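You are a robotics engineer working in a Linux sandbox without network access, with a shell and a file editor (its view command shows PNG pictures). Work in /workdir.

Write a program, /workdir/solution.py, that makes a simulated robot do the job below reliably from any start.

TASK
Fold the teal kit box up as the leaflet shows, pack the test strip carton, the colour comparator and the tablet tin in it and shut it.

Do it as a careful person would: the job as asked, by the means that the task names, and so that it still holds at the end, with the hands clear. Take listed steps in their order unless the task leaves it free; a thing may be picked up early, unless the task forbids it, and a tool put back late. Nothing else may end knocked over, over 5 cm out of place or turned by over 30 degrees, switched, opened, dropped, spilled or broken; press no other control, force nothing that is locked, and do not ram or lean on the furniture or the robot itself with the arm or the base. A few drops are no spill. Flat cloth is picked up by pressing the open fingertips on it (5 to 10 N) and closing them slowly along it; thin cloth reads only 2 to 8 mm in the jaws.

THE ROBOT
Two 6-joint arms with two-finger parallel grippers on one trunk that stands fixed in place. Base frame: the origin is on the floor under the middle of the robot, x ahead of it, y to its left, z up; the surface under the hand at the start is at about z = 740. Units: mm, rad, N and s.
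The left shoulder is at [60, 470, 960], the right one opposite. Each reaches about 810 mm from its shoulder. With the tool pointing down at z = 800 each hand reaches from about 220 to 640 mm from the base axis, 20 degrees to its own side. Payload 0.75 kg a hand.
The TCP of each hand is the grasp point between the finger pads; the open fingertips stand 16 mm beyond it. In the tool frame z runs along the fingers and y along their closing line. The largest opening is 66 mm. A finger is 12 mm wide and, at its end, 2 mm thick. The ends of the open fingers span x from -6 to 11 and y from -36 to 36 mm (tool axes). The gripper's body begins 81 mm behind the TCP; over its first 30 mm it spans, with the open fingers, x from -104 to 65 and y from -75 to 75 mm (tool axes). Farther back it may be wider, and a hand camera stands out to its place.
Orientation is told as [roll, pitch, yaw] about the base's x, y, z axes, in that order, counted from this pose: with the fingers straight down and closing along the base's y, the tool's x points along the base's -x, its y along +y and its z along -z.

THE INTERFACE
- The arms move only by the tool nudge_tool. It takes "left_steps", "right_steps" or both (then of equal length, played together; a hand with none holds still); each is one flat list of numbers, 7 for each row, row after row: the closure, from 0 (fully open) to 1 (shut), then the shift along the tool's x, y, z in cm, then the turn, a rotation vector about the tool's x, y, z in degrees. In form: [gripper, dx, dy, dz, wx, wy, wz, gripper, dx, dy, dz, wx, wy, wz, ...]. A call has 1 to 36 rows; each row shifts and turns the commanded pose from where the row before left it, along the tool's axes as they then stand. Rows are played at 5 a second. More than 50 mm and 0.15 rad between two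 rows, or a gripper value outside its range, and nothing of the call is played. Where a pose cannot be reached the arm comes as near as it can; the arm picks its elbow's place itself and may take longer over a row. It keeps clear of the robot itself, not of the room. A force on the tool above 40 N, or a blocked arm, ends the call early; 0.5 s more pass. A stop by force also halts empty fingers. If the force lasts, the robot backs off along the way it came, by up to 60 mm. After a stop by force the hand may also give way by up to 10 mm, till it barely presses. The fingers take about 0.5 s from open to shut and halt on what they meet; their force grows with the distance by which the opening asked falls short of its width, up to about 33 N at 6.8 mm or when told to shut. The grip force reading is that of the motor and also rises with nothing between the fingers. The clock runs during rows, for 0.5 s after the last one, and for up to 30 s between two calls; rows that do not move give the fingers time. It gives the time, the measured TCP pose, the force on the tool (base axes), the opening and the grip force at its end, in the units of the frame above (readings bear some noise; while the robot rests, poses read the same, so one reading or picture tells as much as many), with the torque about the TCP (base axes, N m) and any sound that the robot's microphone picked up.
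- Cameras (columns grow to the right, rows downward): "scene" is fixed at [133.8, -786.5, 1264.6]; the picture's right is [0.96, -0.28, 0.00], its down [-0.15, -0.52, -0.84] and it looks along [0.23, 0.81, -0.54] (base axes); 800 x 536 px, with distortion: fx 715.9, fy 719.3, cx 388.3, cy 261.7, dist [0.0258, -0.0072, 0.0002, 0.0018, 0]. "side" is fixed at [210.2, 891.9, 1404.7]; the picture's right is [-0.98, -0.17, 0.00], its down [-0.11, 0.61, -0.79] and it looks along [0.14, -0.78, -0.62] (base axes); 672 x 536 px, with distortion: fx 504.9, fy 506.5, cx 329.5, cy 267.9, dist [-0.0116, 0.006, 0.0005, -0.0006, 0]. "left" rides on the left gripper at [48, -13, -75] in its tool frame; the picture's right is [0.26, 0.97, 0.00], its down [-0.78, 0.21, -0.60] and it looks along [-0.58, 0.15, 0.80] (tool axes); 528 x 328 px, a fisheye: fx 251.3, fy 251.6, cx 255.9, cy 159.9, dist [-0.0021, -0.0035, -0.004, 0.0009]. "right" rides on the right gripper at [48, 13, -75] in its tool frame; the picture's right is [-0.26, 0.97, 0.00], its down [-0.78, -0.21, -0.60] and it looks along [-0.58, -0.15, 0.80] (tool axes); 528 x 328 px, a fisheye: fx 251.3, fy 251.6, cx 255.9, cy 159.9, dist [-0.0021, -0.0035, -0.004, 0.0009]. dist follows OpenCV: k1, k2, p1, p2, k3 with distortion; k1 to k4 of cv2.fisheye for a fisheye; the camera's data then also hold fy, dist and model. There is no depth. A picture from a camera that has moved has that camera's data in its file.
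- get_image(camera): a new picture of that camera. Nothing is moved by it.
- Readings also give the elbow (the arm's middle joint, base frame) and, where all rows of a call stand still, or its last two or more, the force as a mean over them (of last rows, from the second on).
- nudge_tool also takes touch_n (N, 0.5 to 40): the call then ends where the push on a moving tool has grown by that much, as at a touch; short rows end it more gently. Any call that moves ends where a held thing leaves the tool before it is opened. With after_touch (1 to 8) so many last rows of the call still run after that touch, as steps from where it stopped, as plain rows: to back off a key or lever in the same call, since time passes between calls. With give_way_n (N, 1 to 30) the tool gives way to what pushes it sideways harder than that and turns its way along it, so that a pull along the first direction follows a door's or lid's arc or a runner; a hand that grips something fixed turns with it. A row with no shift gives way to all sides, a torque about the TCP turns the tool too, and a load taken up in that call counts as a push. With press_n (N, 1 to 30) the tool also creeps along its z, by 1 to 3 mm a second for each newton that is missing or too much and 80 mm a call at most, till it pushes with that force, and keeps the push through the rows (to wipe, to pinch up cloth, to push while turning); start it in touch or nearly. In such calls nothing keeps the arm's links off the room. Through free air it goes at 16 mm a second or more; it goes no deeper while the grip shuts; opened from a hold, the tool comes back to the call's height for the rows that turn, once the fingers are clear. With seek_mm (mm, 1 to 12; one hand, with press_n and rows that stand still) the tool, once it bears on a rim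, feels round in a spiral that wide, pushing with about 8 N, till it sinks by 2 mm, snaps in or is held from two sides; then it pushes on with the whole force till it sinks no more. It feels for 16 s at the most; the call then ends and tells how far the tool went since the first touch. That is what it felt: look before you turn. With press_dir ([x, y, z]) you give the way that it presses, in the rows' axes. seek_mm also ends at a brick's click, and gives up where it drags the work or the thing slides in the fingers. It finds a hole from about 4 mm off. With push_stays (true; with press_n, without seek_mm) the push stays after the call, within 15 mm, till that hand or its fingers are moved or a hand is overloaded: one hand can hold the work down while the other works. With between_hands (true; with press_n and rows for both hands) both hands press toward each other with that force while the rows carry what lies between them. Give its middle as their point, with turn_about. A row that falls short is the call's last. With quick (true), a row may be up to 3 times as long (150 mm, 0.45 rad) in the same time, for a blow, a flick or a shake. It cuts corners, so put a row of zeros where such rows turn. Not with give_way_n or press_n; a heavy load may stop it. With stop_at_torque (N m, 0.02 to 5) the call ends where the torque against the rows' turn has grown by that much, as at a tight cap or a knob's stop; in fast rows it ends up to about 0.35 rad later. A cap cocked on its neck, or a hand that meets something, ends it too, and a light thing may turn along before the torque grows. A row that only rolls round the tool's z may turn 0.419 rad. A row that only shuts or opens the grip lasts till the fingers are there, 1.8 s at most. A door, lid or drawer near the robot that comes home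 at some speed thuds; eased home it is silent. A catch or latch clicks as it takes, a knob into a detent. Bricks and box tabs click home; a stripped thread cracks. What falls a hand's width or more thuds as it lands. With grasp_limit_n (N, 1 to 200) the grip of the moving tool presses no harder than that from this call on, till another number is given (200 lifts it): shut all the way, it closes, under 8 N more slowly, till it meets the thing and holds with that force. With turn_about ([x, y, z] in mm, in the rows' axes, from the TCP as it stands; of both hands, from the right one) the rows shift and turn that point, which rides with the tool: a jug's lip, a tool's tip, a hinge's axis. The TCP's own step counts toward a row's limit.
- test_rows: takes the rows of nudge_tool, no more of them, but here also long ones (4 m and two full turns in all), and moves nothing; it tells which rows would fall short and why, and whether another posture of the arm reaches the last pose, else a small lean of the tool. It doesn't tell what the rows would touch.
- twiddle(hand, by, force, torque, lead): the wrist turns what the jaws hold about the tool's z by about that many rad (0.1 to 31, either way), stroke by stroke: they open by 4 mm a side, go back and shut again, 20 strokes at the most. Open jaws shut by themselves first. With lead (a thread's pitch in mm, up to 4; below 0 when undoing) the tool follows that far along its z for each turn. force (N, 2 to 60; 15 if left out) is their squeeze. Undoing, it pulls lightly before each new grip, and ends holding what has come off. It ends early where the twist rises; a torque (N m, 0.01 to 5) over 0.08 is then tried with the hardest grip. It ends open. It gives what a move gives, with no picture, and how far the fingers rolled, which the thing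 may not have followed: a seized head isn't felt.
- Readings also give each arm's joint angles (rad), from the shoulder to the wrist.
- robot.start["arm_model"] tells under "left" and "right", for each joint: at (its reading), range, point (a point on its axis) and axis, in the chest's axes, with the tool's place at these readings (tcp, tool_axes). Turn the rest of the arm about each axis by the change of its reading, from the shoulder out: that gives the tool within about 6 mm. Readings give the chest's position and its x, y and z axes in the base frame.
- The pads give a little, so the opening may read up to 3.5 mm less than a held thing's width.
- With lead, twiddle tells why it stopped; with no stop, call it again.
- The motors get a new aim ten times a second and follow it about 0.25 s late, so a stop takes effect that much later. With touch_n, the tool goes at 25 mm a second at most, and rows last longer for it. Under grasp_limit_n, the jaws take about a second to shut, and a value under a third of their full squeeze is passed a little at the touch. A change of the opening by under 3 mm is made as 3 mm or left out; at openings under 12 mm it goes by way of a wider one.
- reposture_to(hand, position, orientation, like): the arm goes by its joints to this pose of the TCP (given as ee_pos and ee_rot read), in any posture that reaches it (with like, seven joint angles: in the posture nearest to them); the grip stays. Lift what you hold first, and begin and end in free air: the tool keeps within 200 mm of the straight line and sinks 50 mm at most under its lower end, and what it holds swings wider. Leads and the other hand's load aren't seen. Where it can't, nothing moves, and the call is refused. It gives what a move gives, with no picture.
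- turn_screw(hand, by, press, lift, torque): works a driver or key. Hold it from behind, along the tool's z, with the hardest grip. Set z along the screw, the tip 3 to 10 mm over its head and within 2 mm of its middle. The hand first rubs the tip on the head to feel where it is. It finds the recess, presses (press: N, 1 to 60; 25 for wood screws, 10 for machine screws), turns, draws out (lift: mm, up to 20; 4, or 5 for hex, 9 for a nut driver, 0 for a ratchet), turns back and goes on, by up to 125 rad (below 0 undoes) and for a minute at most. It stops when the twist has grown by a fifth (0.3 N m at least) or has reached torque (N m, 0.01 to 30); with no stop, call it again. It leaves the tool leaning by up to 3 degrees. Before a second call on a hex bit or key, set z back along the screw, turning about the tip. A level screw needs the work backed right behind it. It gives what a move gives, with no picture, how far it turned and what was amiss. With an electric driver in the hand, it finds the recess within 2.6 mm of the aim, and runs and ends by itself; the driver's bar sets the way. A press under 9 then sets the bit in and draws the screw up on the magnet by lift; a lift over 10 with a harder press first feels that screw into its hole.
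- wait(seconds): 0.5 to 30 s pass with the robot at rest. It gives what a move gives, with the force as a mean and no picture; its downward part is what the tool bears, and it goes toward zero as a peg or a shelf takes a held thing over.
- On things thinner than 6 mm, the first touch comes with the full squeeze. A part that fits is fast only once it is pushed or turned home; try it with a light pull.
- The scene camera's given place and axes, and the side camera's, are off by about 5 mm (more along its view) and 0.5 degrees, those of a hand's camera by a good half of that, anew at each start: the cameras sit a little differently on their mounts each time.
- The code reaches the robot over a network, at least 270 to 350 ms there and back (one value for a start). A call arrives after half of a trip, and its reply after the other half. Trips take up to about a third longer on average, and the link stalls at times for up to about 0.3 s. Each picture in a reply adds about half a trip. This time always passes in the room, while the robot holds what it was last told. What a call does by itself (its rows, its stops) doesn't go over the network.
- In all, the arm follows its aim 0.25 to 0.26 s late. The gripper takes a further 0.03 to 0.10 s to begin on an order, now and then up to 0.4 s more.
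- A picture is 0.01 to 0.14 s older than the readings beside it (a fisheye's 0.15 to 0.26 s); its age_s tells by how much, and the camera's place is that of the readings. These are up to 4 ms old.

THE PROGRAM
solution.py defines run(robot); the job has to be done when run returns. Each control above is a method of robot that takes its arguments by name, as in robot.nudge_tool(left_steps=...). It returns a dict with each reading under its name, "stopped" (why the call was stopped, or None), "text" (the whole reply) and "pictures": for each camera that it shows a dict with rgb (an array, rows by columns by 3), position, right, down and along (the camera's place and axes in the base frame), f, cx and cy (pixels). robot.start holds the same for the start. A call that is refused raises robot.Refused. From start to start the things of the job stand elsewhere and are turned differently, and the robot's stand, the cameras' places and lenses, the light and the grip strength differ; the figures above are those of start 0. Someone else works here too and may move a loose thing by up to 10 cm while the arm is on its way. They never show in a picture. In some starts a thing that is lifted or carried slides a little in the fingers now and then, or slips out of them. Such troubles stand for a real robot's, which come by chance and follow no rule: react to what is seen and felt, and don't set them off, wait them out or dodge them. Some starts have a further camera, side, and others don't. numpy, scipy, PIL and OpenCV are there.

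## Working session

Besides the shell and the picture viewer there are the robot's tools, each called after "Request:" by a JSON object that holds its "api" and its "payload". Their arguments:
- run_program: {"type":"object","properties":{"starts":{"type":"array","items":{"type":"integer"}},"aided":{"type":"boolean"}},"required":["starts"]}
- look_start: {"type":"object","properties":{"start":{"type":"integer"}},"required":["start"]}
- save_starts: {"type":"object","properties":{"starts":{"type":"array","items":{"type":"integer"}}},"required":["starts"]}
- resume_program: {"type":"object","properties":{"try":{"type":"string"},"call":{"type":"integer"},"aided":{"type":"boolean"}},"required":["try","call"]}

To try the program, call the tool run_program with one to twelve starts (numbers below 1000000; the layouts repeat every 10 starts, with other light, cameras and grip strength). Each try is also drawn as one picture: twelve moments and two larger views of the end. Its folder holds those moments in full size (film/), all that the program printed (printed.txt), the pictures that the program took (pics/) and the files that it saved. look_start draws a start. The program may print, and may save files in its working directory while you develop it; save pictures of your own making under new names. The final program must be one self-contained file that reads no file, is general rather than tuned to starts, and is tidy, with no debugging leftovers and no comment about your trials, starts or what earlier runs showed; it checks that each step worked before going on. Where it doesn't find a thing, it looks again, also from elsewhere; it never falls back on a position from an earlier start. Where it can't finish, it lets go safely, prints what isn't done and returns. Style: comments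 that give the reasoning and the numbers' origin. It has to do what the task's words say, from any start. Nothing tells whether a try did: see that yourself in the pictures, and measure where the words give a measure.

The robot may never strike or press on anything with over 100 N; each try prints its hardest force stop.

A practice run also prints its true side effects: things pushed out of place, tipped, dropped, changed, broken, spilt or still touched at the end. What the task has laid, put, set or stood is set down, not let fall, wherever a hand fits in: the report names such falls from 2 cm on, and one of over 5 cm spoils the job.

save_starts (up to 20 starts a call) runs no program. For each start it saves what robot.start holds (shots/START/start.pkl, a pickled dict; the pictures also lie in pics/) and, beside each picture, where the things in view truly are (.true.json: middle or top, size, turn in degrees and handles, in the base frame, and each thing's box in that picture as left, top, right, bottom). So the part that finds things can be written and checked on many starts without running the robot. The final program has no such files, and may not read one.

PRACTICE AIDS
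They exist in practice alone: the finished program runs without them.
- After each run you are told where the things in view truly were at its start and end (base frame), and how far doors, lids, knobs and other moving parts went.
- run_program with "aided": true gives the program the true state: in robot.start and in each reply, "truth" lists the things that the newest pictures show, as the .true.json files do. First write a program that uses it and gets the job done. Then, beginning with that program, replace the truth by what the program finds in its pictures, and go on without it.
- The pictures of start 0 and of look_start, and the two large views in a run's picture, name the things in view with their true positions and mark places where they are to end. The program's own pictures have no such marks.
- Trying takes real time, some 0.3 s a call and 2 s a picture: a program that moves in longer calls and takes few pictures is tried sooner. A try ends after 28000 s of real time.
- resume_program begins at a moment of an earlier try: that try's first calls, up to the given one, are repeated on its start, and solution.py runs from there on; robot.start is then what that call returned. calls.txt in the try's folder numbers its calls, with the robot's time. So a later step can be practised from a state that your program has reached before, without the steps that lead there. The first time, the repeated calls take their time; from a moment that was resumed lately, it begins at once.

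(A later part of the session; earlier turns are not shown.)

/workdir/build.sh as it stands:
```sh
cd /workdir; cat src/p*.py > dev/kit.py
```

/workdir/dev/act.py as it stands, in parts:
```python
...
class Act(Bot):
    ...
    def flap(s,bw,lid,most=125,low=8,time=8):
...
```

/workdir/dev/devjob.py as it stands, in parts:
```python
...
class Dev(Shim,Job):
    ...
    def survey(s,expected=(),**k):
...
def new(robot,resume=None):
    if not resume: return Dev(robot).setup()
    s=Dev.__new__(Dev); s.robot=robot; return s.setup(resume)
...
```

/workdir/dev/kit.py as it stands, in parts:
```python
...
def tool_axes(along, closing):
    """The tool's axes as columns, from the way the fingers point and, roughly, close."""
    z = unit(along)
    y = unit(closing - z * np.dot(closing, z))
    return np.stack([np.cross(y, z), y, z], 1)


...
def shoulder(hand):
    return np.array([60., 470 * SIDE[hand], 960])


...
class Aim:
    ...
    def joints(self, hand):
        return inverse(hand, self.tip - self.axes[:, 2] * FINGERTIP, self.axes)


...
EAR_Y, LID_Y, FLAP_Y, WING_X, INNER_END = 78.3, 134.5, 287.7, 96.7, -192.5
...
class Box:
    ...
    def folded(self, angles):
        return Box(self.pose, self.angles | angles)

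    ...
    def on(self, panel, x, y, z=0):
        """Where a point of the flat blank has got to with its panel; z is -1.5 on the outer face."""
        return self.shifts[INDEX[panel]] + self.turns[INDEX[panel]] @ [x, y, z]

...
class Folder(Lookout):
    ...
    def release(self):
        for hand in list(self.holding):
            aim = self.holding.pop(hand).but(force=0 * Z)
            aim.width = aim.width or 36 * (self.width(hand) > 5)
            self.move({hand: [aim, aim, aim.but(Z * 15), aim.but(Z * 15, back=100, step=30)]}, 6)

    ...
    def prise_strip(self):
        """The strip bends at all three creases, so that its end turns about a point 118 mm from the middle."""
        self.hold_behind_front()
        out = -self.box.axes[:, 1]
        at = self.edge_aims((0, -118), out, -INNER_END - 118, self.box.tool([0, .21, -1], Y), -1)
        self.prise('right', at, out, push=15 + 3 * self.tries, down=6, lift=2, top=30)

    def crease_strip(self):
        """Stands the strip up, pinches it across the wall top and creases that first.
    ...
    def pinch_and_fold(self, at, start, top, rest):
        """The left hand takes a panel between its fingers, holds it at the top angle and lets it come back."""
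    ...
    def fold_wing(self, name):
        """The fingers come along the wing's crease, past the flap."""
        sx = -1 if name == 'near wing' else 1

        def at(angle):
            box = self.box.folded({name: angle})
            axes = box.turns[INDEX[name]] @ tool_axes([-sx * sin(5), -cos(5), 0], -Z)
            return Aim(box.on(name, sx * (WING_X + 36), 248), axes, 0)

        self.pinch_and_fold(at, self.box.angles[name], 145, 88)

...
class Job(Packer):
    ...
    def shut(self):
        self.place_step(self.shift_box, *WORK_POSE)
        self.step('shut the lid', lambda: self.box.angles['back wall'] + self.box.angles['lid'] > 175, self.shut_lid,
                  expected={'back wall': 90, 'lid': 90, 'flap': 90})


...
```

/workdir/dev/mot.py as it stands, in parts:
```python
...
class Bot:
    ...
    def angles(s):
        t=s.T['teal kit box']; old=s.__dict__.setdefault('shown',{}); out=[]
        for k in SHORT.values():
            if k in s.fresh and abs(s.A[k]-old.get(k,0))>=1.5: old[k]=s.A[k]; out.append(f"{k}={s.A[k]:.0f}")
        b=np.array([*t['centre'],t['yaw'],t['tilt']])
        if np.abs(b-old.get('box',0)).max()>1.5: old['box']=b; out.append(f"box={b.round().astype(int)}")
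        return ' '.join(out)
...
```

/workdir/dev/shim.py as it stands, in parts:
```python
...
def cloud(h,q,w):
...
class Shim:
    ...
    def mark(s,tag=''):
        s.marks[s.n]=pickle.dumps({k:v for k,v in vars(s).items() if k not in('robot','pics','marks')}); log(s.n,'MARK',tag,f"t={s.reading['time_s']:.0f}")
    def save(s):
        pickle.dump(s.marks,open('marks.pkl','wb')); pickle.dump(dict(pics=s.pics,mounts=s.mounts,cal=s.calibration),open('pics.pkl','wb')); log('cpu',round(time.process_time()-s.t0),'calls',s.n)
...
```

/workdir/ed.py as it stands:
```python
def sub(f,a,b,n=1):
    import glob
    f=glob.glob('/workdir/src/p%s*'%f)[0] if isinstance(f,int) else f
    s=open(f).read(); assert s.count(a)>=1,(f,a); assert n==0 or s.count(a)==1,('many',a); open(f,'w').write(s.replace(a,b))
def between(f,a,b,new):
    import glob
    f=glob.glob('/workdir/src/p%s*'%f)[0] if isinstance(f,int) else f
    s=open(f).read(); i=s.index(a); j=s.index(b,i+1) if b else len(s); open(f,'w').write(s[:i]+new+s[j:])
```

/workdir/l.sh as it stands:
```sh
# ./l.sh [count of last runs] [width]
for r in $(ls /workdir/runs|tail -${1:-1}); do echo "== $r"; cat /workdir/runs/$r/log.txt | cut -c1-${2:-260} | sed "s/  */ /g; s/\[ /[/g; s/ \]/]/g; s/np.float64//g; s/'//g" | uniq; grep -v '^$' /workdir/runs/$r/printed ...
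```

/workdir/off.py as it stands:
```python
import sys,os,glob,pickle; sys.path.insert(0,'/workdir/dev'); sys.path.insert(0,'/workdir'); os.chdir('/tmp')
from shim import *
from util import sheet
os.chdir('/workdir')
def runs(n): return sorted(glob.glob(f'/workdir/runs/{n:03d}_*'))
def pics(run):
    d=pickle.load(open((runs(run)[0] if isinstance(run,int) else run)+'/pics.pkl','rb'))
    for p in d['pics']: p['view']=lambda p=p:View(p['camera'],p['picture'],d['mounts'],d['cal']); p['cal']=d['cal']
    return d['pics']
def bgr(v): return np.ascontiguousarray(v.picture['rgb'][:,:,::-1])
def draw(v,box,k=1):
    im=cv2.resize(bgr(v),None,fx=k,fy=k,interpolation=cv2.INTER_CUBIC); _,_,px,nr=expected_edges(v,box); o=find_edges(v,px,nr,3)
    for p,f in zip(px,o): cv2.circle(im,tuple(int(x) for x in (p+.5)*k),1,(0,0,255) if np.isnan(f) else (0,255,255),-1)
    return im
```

Request:
{"api": "resume_program", "payload": {"try": "042_start8", "call": 375, "aided": true}}

```text
start 8: the program ran to its end; ended at 1237 s after 14 calls; force stops 1, the hardest at 47 N; side effects: kit box lid is still touched; kit box flap is still touched; picture: runs/044_start8/film.png
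truly, at the start (base frame, mm): teal kit box middle [429.0, -91.0, 741.0], turned -1.0 degrees; test strip carton middle [409.0, -470.0, 750.0], turned -64.0 degrees; teal kit box inside top [429.0, -89.0, 743.0], turned -1.0 degrees; colour comparator middle [606.0, 281.0, 751.0], turned 107.0 degrees; tablet tin middle [365.0, -339.0, 750.0], turned 180.0 degrees; teal kit box left back ear middle [304.0, 20.0, 741.0], turned to 0.0 degrees (shut 90.0, open 0.0); teal kit box back wall middle [432.0, 18.0, 741.0], turned to -0.0 degrees (shut 90.0, open 0.0); teal kit box left lid wing middle [317.0, 126.0, 741.0], turned to 0.0 degrees (shut 90.0, open 0.0); teal kit box lid middle [434.0, 121.0, 741.0], turned to 0.0 degrees (shut 90.0, open 0.0); teal kit box left side middle [301.0, -88.0, 741.0], turned to 0.0 degrees (shut 90.0, open 0.0); teal kit box inner wall middle [426.0, -258.0, 741.0], turned to -0.0 degrees (shut 90.0, open 0.0); teal kit box wall top middle [426.0, -229.0, 741.0], turned to -0.0 degrees (shut 90.0, open 0.0); teal kit box lid flap middle [436.0, 219.0, 741.0], turned to 0.0 degrees (shut 90.0, open 0.0); teal kit box left front ear middle [299.0, -195.0, 741.0], turned to -0.0 degrees (shut 90.0, open 0.0); teal kit box front wall middle [427.0, -199.0, 741.0], turned to -0.0 degrees (shut 90.0, open 0.0); teal kit box right back ear middle [560.0, 14.0, 741.0], turned to 0.0 degrees (shut 90.0, open 0.0)
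truly, at the end (base frame, mm): teal kit box middle [365.0, 3.0, 741.0], turned -7.0 degrees; test strip carton middle [395.0, -26.0, 753.0], turned -7.0 degrees; colour comparator middle [401.0, 30.0, 754.0], turned 172.0 degrees; tablet tin middle [315.0, 12.0, 753.0], turned -180.0 degrees; teal kit box lid flap middle [360.0, -36.0, 906.0], turned to 64.3 degrees (shut 90.0, open 0.0); teal kit box back wall middle [375.0, 84.0, 768.0], turned to 90.5 degrees (shut 90.0, open 0.0); teal kit box lid middle [369.0, 34.0, 853.0], turned to 39.6 degrees (shut 90.0, open 0.0); teal kit box right back ear middle [447.0, 72.0, 769.0], turned to 90.0 degrees (shut 90.0, open 0.0); teal kit box left back ear middle [302.0, 90.0, 769.0], turned to 90.0 degrees (shut 90.0, open 0.0); teal kit box right lid wing middle [466.0, 5.0, 843.0], turned to 82.1 degrees (shut 90.0, open 0.0); teal kit box right side middle [466.0, -10.0, 768.0], turned to 88.9 degrees (shut 90.0, open 0.0); teal kit box left lid wing middle [266.0, 30.0, 843.0], turned to 77.1 degrees (shut 90.0, open 0.0); teal kit box wall top middle [355.0, -75.0, 795.0], turned to 85.0 degrees (shut 90.0, open 0.0); teal kit box left side middle [264.0, 16.0, 768.0], turned to 88.8 degrees (shut 90.0, open 0.0); teal kit box front wall middle [355.0, -78.0, 768.0], turned to 89.5 degrees (shut 90.0, open 0.0); leaflet middle [762.0, -9.0, 873.0], turned -79.0 degrees
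truly, parts that move: teal kit box left back ear turns from 90 (shut) to 0 (open) degrees: 0 at the start, 0 to 90.3 on the way, 90 at the end; teal kit box back wall turns from 90 (shut) to 0 (open) degrees: -0 at the start, -0 to 90.5 on the way, 90.5 at the end; teal kit box left lid wing turns from 90 (shut) to 0 (open) degrees: 0 at the start, 0 to 79.9 on the way, 77.1 at the end; teal kit box lid turns from 90 (shut) to 0 (open) degrees: 0 at the start, -0.5 to 40.4 on the way, 39.6 at the end; teal kit box left side turns from 90 (shut) to 0 (open) degrees: 0 at the start, 0 to 88.9 on the way, 88.8 at the end; teal kit box inner wall turns from 90 (shut) to 0 (open) degrees: -0 at the start, -0 to 95.1 on the way, 94.2 at the end; teal kit box wall top turns from 90 (shut) to 0 (open) degrees: -0 at the start, -0 to 85 on the way, 85 at the end; teal kit box lid flap turns from 90 (shut) to 0 (open) degrees: 0 at the start, 0 to 65.1 on the way, 64.3 at the end
```

```bash
cd /workdir; ./l.sh
```

```text
== 044_start8
376 reach_for:866 r p=-3,-75,72 e=-3,1,0 w=50 
377 shut_lid:1161 r p=0,-75,59 e=0,1,-1 w=50 
378 shut_lid:1165 l p=3,339,89 e=3,-1,2 w=0 
379 shut_lid:1167 l p=-2,244,76 e=-2,2,-1 w=0 
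380 shut_lid:1168 l p=2,87,181 e=2,3,2 w=0 BW=86 LID=5
381 shut_lid:1169 l p=3,42,134 e=3,0,3 w=66 LBE=90 BW=90 LID=32 WT=85
382 shut_lid:1172 l p=11,64,94 e=11,-10,26 w=66 LID=40
383 shut_lid:1174 l p=10,67,68 e=10,3,12 w=66 
384 shut_lid:1178 r p=-1,-136,96 e=-1,0,1 w=50 LW=78
385 shut_lid:1179 r p=9,-49,174 e=9,-3,26 w=52 
386 STOP stopped in row 7 (right hand): the force on the tool passed its limit at 47 N (the readings are from
386 shut_lid:1184 r p=9,-50,173 e=9,0,46 w=53 
cpu 0 calls 389
```

```bash
cd /workdir; cat > /tmp/t.py <<'E'
from off import *
for name,sx in (('near wing',-1),('far wing',1)):
  for lam in (5,15,25,35,45):
    out=[]
    for fl in (1,-1):
      W=dict(j5=9,lim=9,reach=0,body=999,table=999,easel=999,gap=999)
      for bw in (33,39,45):
       for yaw in (-9,-1):
        b0=Box([368,-2,np.radians(yaw)],{'back wall':bw}); q0=None
        r=cKDTree(cloud('right',Aim(b0.at(0,-78,18),b0.axes@DOWN,0).joints('right'),8))
        for a in np.linspace(0,158,12):
            box=b0.folded({name:a}); ax=box.turns[INDEX[name]]@tool_axes([-sx*sin(lam),-cos(lam),0],-Z*fl); aim=Aim(box.on(name,sx*(WING_X+34),250),ax,0)
            if a==0: aim=aim.but(back=80)
            q=aim.joints('left'); c=cloud('left',q,60 if a==0 else 0)
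            W['j5']=min(W['j5'],q[4]); W['lim']=min(W['lim'],(q-LOWEST).min(),(HIGHEST-q).min(), -1 if q0 is not None and abs(q-q0).max()>3 else 9); q0=q
            W['reach']=max(W['reach'],np.linalg.norm(aim.tip-ax[:,2]*216-shoulder('left'))); W['body']=min(W['body'],np.hypot(np.maximum(c[:,0]-180,0),np.maximum(c[:,2]-835,0)).min())
            W['table']=min(W['table'],c[:,2].min()-740); W['easel']=min(W['easel'],(595+.6*(c[:,2]-740)-c[:,0]).min())
      out.append(' '.join(f'{k}={v:.2f}' if v<9 else f'{k}={v:.0f}' for k,v in W.items() if k!='gap'))
    print(name,lam,*out,sep=' | ')
E
PYTHONPATH=. python3 /tmp/t.py
```

```text
Traceback (most recent call last):
  File "/tmp/t.py", line 1, in <module>
    from off import *
  File "/workdir/off.py", line 2, in <module>
    from shim import *
  File "/workdir/dev/shim.py", line 3, in <module>
    import kit
  File "/workdir/dev/kit.py", line 14, in <module>
    import cv2
ModuleNotFoundError: No module named 'cv2'
```

```bash
cd /workdir; python3 - < /tmp/t.py
```

```text
near wing | 5 | j5=0.52 lim=0.31 reach=346 body=14 table=96 easel=249 | j5=0.52 lim=-1.00 reach=346 body=20 table=95 easel=240
near wing | 15 | j5=0.25 lim=0.14 reach=383 body=8.15 table=98 easel=237 | j5=0.25 lim=-1.00 reach=383 body=7.99 table=98 easel=224
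near wing | 25 | j5=0.07 lim=-1.00 reach=419 body=5.26 table=98 easel=222 | j5=0.07 lim=-1.00 reach=419 body=5.59 table=98 easel=206
near wing | 35 | j5=0.10 lim=-1.00 reach=453 body=0.69 table=96 easel=207 | j5=0.10 lim=-1.00 reach=453 body=1.83 table=97 easel=190
near wing | 45 | j5=0.12 lim=-1.00 reach=485 body=0.00 table=87 easel=194 | j5=0.12 lim=-1.00 reach=485 body=0.00 table=87 easel=178
far wing | 5 | j5=0.79 lim=-1.00 reach=546 body=167 table=95 easel=21 | j5=0.79 lim=0.08 reach=546 body=196 table=96 easel=57
far wing | 15 | j5=0.56 lim=-1.00 reach=595 body=150 table=98 easel=-16.17 | j5=0.56 lim=-1.00 reach=595 body=180 table=98 easel=28
far wing | 25 | j5=0.31 lim=-1.00 reach=641 body=135 table=98 easel=-25.10 | j5=0.31 lim=-1.00 reach=641 body=163 table=98 easel=24
far wing | 35 | j5=0.05 lim=-1.00 reach=684 body=120 table=97 easel=-30.72 | j5=0.05 lim=-1.00 reach=684 body=147 table=96 easel=22
far wing | 45 | j5=0.05 lim=-1.00 reach=723 body=104 table=88 easel=-20.85 | j5=0.05 lim=-1.00 reach=723 body=133 table=88 easel=16
```

```bash
cd /workdir; python3 - <<'E'
from ed import *
sub(5,"box.on(name, sx * (WING_X + 36), 248)","box.on(name, sx * (WING_X + 39), 256)")
sub(5,"self.pinch_and_fold(at, self.box.angles[name], 145, 88)","self.pinch_and_fold(at, self.box.angles[name], 158, 90)")
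sub(5,'"""The fingers come along the wing\'s crease, past the flap."""','''"""The fingers come along the wing's crease and take only its far corner, so that they fit between it and the lid.

        A wing that rests at less than 82 degrees lands on the side wall when the lid is shut.
        """''')
E
sh build.sh
cat > solution.py <<'E'
import sys; sys.path.insert(0,'/workdir/dev')
from devjob import *
def run(robot):
    s=new(robot,('042_start0',179)); s.verbose=2
    try:
        s.prise_strip(); s.release(); s.survey({'front wall':1,'wall top':7,'inner wall':8}); s.mark()
        s.crease_strip(); s.release()
    finally: s.save()
E
sed -n '/fold_ears/,$p' runs/042_start0/log.txt | head -4
```

```text
179 MARK fold_ears t=592
192 survey 370,0,-8 err 1,0,0 FW=2/0 WT=2/1 IW=10/17
206 survey 372,-1,-8 err 0,0,0 FW=88/7 WT=50/3 IW=9/53
214   STOP stopped in row 19 (right hand): the held thing left the tool; the commanded pose is now the measured
```

Request:
{"api": "resume_program", "payload": {"try": "042_start0", "call": 179, "aided": true}}

```text
start 0: the program ran to its end; ended at 688 s after 23 calls; force stops 0; side effects: none; picture: runs/045_start0/film.png
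truly, at the start (base frame, mm): teal kit box middle [334.0, 2.0, 741.0], turned -17.0 degrees; test strip carton middle [312.0, -346.0, 750.0], turned 74.0 degrees; teal kit box inside top [334.0, 4.0, 743.0], turned -17.0 degrees; colour comparator middle [425.0, 517.0, 751.0], turned 155.0 degrees; tablet tin middle [423.0, -353.0, 750.0], turned -89.0 degrees; teal kit box lid middle [395.0, 204.0, 741.0], turned to 0.0 degrees (shut 90.0, open 0.0); teal kit box back wall middle [365.0, 106.0, 741.0], turned to -0.0 degrees (shut 90.0, open 0.0); teal kit box left lid wing middle [284.0, 242.0, 741.0], turned to 0.0 degrees (shut 90.0, open 0.0); teal kit box right lid wing middle [509.0, 173.0, 741.0], turned to 0.0 degrees (shut 90.0, open 0.0); teal kit box lid flap middle [424.0, 298.0, 741.0], turned to 0.0 degrees (shut 90.0, open 0.0); teal kit box left back ear middle [243.0, 143.0, 741.0], turned to 0.0 degrees (shut 90.0, open 0.0); teal kit box right back ear middle [487.0, 68.0, 741.0], turned to 0.0 degrees (shut 90.0, open 0.0); teal kit box wall top middle [293.0, -130.0, 741.0], turned to -0.0 degrees (shut 90.0, open 0.0); teal kit box inner wall middle [284.0, -158.0, 741.0], turned to -0.0 degrees (shut 90.0, open 0.0); teal kit box front wall middle [302.0, -101.0, 741.0], turned to -0.0 degrees (shut 90.0, open 0.0); teal kit box left side middle [211.0, 40.0, 741.0], turned to 0.0 degrees (shut 90.0, open 0.0)
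truly, at the end (base frame, mm): teal kit box middle [367.0, -3.0, 741.0], turned -8.0 degrees; test strip carton middle [312.0, -346.0, 750.0], turned 74.0 degrees; teal kit box inside top [368.0, -1.0, 743.0], turned -8.0 degrees; colour comparator middle [425.0, 517.0, 751.0], turned 155.0 degrees; tablet tin middle [423.0, -353.0, 750.0], turned -89.0 degrees; teal kit box left back ear middle [303.0, 87.0, 772.0], turned to 86.9 degrees (shut 90.0, open 0.0); teal kit box inner wall middle [345.0, -154.0, 772.0], turned to 54.2 degrees (shut 90.0, open 0.0); teal kit box back wall middle [383.0, 104.0, 742.0], turned to 0.0 degrees (shut 90.0, open 0.0); teal kit box left front ear middle [280.0, -70.0, 772.0], turned to 88.2 degrees (shut 90.0, open 0.0); teal kit box front wall middle [351.0, -110.0, 745.0], turned to 7.0 degrees (shut 90.0, open 0.0); teal kit box wall top middle [347.0, -139.0, 749.0], turned to 2.0 degrees (shut 90.0, open 0.0); teal kit box right front ear middle [432.0, -92.0, 773.0], turned to 89.6 degrees (shut 90.0, open 0.0); teal kit box right back ear middle [455.0, 63.0, 773.0], turned to 89.5 degrees (shut 90.0, open 0.0); teal kit box lid middle [398.0, 206.0, 742.0], turned to -0.0 degrees (shut 90.0, open 0.0); teal kit box left side middle [263.0, 12.0, 768.0], turned to 80.7 degrees (shut 90.0, open 0.0); teal kit box left lid wing middle [283.0, 226.0, 742.0], turned to 0.2 degrees (shut 90.0, open 0.0)
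truly, parts that move: teal kit box lid turns from 90 (shut) to 0 (open) degrees: 0 at the start, -0.3 to 0 on the way, -0 at the end; teal kit box back wall turns from 90 (shut) to 0 (open) degrees: -0 at the start, -0 to 0.3 on the way, 0 at the end; teal kit box left lid wing turns from 90 (shut) to 0 (open) degrees: 0 at the start, 0 to 0.3 on the way, 0.2 at the end; teal kit box right lid wing turns from 90 (shut) to 0 (open) degrees: 0 at the start, 0 to 0.4 on the way, 0.3 at the end; teal kit box lid flap turns from 90 (shut) to 0 (open) degrees: 0 at the start, 0 to 0.3 on the way, 0.3 at the end; teal kit box left back ear turns from 90 (shut) to 0 (open) degrees: 0 at the start, -3 to 146.7 on the way, 86.9 at the end; teal kit box right back ear turns from 90 (shut) to 0 (open) degrees: 0 at the start, -1 to 150.9 on the way, 89.5 at the end; teal kit box wall top turns from 90 (shut) to 0 (open) degrees: -0 at the start, -0 to 15.2 on the way, 2 at the end
```

```bash
cd /workdir; ./l.sh
```

```text
== 045_start0
180 reach_for:866 l p=3,38,20 e=3,-2,3 w=0 
181 hold_down:872 l p=2,39,4 e=2,-1,1 w=0 
182 reach_for:866 r p=-2,-165,21 e=-2,2,1 w=66 
183 prise:922 r p=3,-160,7 e=3,1,0 w=66 
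184 prise:924 r p=3,-159,7 e=3,1,0 w=66 
185 prise:925 r p=4,-136,54 e=4,15,9 w=66 WT=15 IW=42 box=[367,-1,741,-8,0]
187 prise:928 r p=3,-173,94 e=3,-1,1 w=66 WT=1 IW=21
188 release:882 l p=-15,102,94 e=-3,0,-2 w=0 
189 look_from:782 l p=-24,151,228 e=-3,2,-2 w=0 
192 survey 371,1,-8 err 1,0,0 FW=1/0 WT=6/1 IW=13/21
192 MARK t=638
193 reach_for:866 l p=1,41,17 e=1,1,0 w=0 
194 hold_down:872 l p=2,40,4 e=2,0,1 w=0 
195 reach_for:866 r p=1,-167,23 e=1,-1,0 w=66 
196 crease_strip:1023 r p=3,-126,71 e=3,-4,-3 w=66 WT=10 IW=39 FW=19
197 crease_strip:1024 r p=3,-83,80 e=3,-1,3 w=66 WT=15 IW=74 FW=27
198 crease_strip:1025 r p=-4,-101,49 e=-4,4,-1 w=0 WT=2 IW=54 FW=10
199 crease_strip:1026 r p=-2,-127,9 e=-2,7,1 w=0 FW=6
201 crease_strip:1030 r p=-3,-106,106 e=-3,5,-1 w=30 
202 release:882 l p=-16,103,94 e=-4,1,-1 w=0 
cpu 1 calls 202
```

```bash
cd /workdir; ls; wc -l src/*; cat build.sh; cat solution.py; cat dev/devjob.py
```

```text
build.sh
cal.py
cal2.py
design.py
dev
dry.py
ed.py
l.sh
log.txt
off.py
pics
runs
s.py
sh.py
shots
solution.py
src
start0
util.py
v
  284 src/p1_arms.py
  324 src/p2_sight.py
  147 src/p3_things.py
   99 src/p4_job.py
  340 src/p5_folds.py
  127 src/p6_items.py
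  106 src/p7_main.py
 1427 total
cd /workdir; cat src/p*.py > dev/kit.py
import sys; sys.path.insert(0,'/workdir/dev')
from devjob import *
def run(robot):
    s=new(robot,('042_start0',179)); s.verbose=2
    try:
        s.prise_strip(); s.release(); s.survey({'front wall':1,'wall top':7,'inner wall':8}); s.mark()
        s.crease_strip(); s.release()
    finally: s.save()
from shim import *
class Dev(Shim,Job):
    cheat=False; gauge=np.zeros(3); stop_after=None; tries=0
    def calibrate(s):
        v=super().calibrate()
        if s.tpose() is not None: s.gauge=s.box.pose-s.tpose()
        log('cal box',I(s.box.pose*[1,1,57.3]),'gauge',s.gauge*[1,1,57.3],'edge',s.table_edge,'agree',round(min(agreement([w],s.box) for w in v),2)); return v
    def survey(s,expected=(),**k):
        old=s.box
        try: super().survey(expected,**k)
        except Unfinished:
            log('SURVEY LOST')
            if not s.cheat: raise
            s.box=Box(old.pose+99,old.angles)
        if s.tpose() is None: log(s.n,'survey',I(s.box.pose*[1,1,57.3]),{AB[k]:round(s.box.angles[k]) for k in dict(expected)}); return
        e=(s.box.pose-s.tpose()-s.gauge)*[1,1,57.3]; bad={k:a-s.A[k] for k,a in s.box.angles.items() if k in s.A and abs(a-s.A[k])>8}
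        log(s.n,'survey',I(s.box.pose*[1,1,57.3]),'err',I(e),' '.join(f'{AB[k]}={s.box.angles[k]:.0f}/{s.A.get(k,-99):.0f}' for k in s.box.angles if k in dict(expected) or k in bad))
        if s.cheat:
            if np.abs(e).max()>5: s.box=Box(s.tpose()+s.gauge,s.box.angles); log('  CHEAT pose')
            if bad: s.box=s.box.folded({k:s.A[k] for k in bad}); log('  CHEAT',[AB[k] for k in bad])
    def let_go(s):
        log(s.n,'LET GO',repr(sys.exc_info()[1])[:110]); super().let_go()
    def ierr(s,n,p):
        if p is None: return None
        if n not in s.T: return I(p*[1,1,57.3])
        return I(np.r_[p[:2]-s.T[n]['centre'][:2],wrap(np.degrees(p[2])-s.T[n]['yaw'],180)*(n!=TIN)])
    def search_items(s,names):
        super().search_items(names); log(s.n,'search',[(n[-6:],s.ierr(n,s.items[n])) for n in names])
    def close_look(s,hand,name,pose,grip):
        p=super().close_look(hand,name,pose,grip); log(s.n,'close',name[-6:],s.ierr(name,p)); return p
    def step(s,what,*a,**k):
        n=s.n; super().step(what,*a,**k)
        if s.n>n and s.tries>1: log('  RETRIED',what,s.tries)
STAGES='calibrate clear_table fold_sides fold_ears fold_front fold_lid pack_items shut'.split()
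def new(robot,resume=None):
    if not resume: return Dev(robot).setup()
    s=Dev.__new__(Dev); s.robot=robot; return s.setup(resume)
def go(robot,first='calibrate',last='shut',resume=None,**kw):
    s=new(robot,resume); vars(s).update(kw)
    try:
        for name in STAGES[STAGES.index(first):STAGES.index(last)+1]:
            getattr(s,name)(); s.mark(name)
    except (Setback,Unfinished,robot.Refused) as e: log('FAILED',repr(e)); s.let_go()
    finally:
        log('END',' '.join(f'{AB[k]}={a:.0f}' for k,a in s.A.items()),'clicks',s.clicks); s.save()
    return s
```

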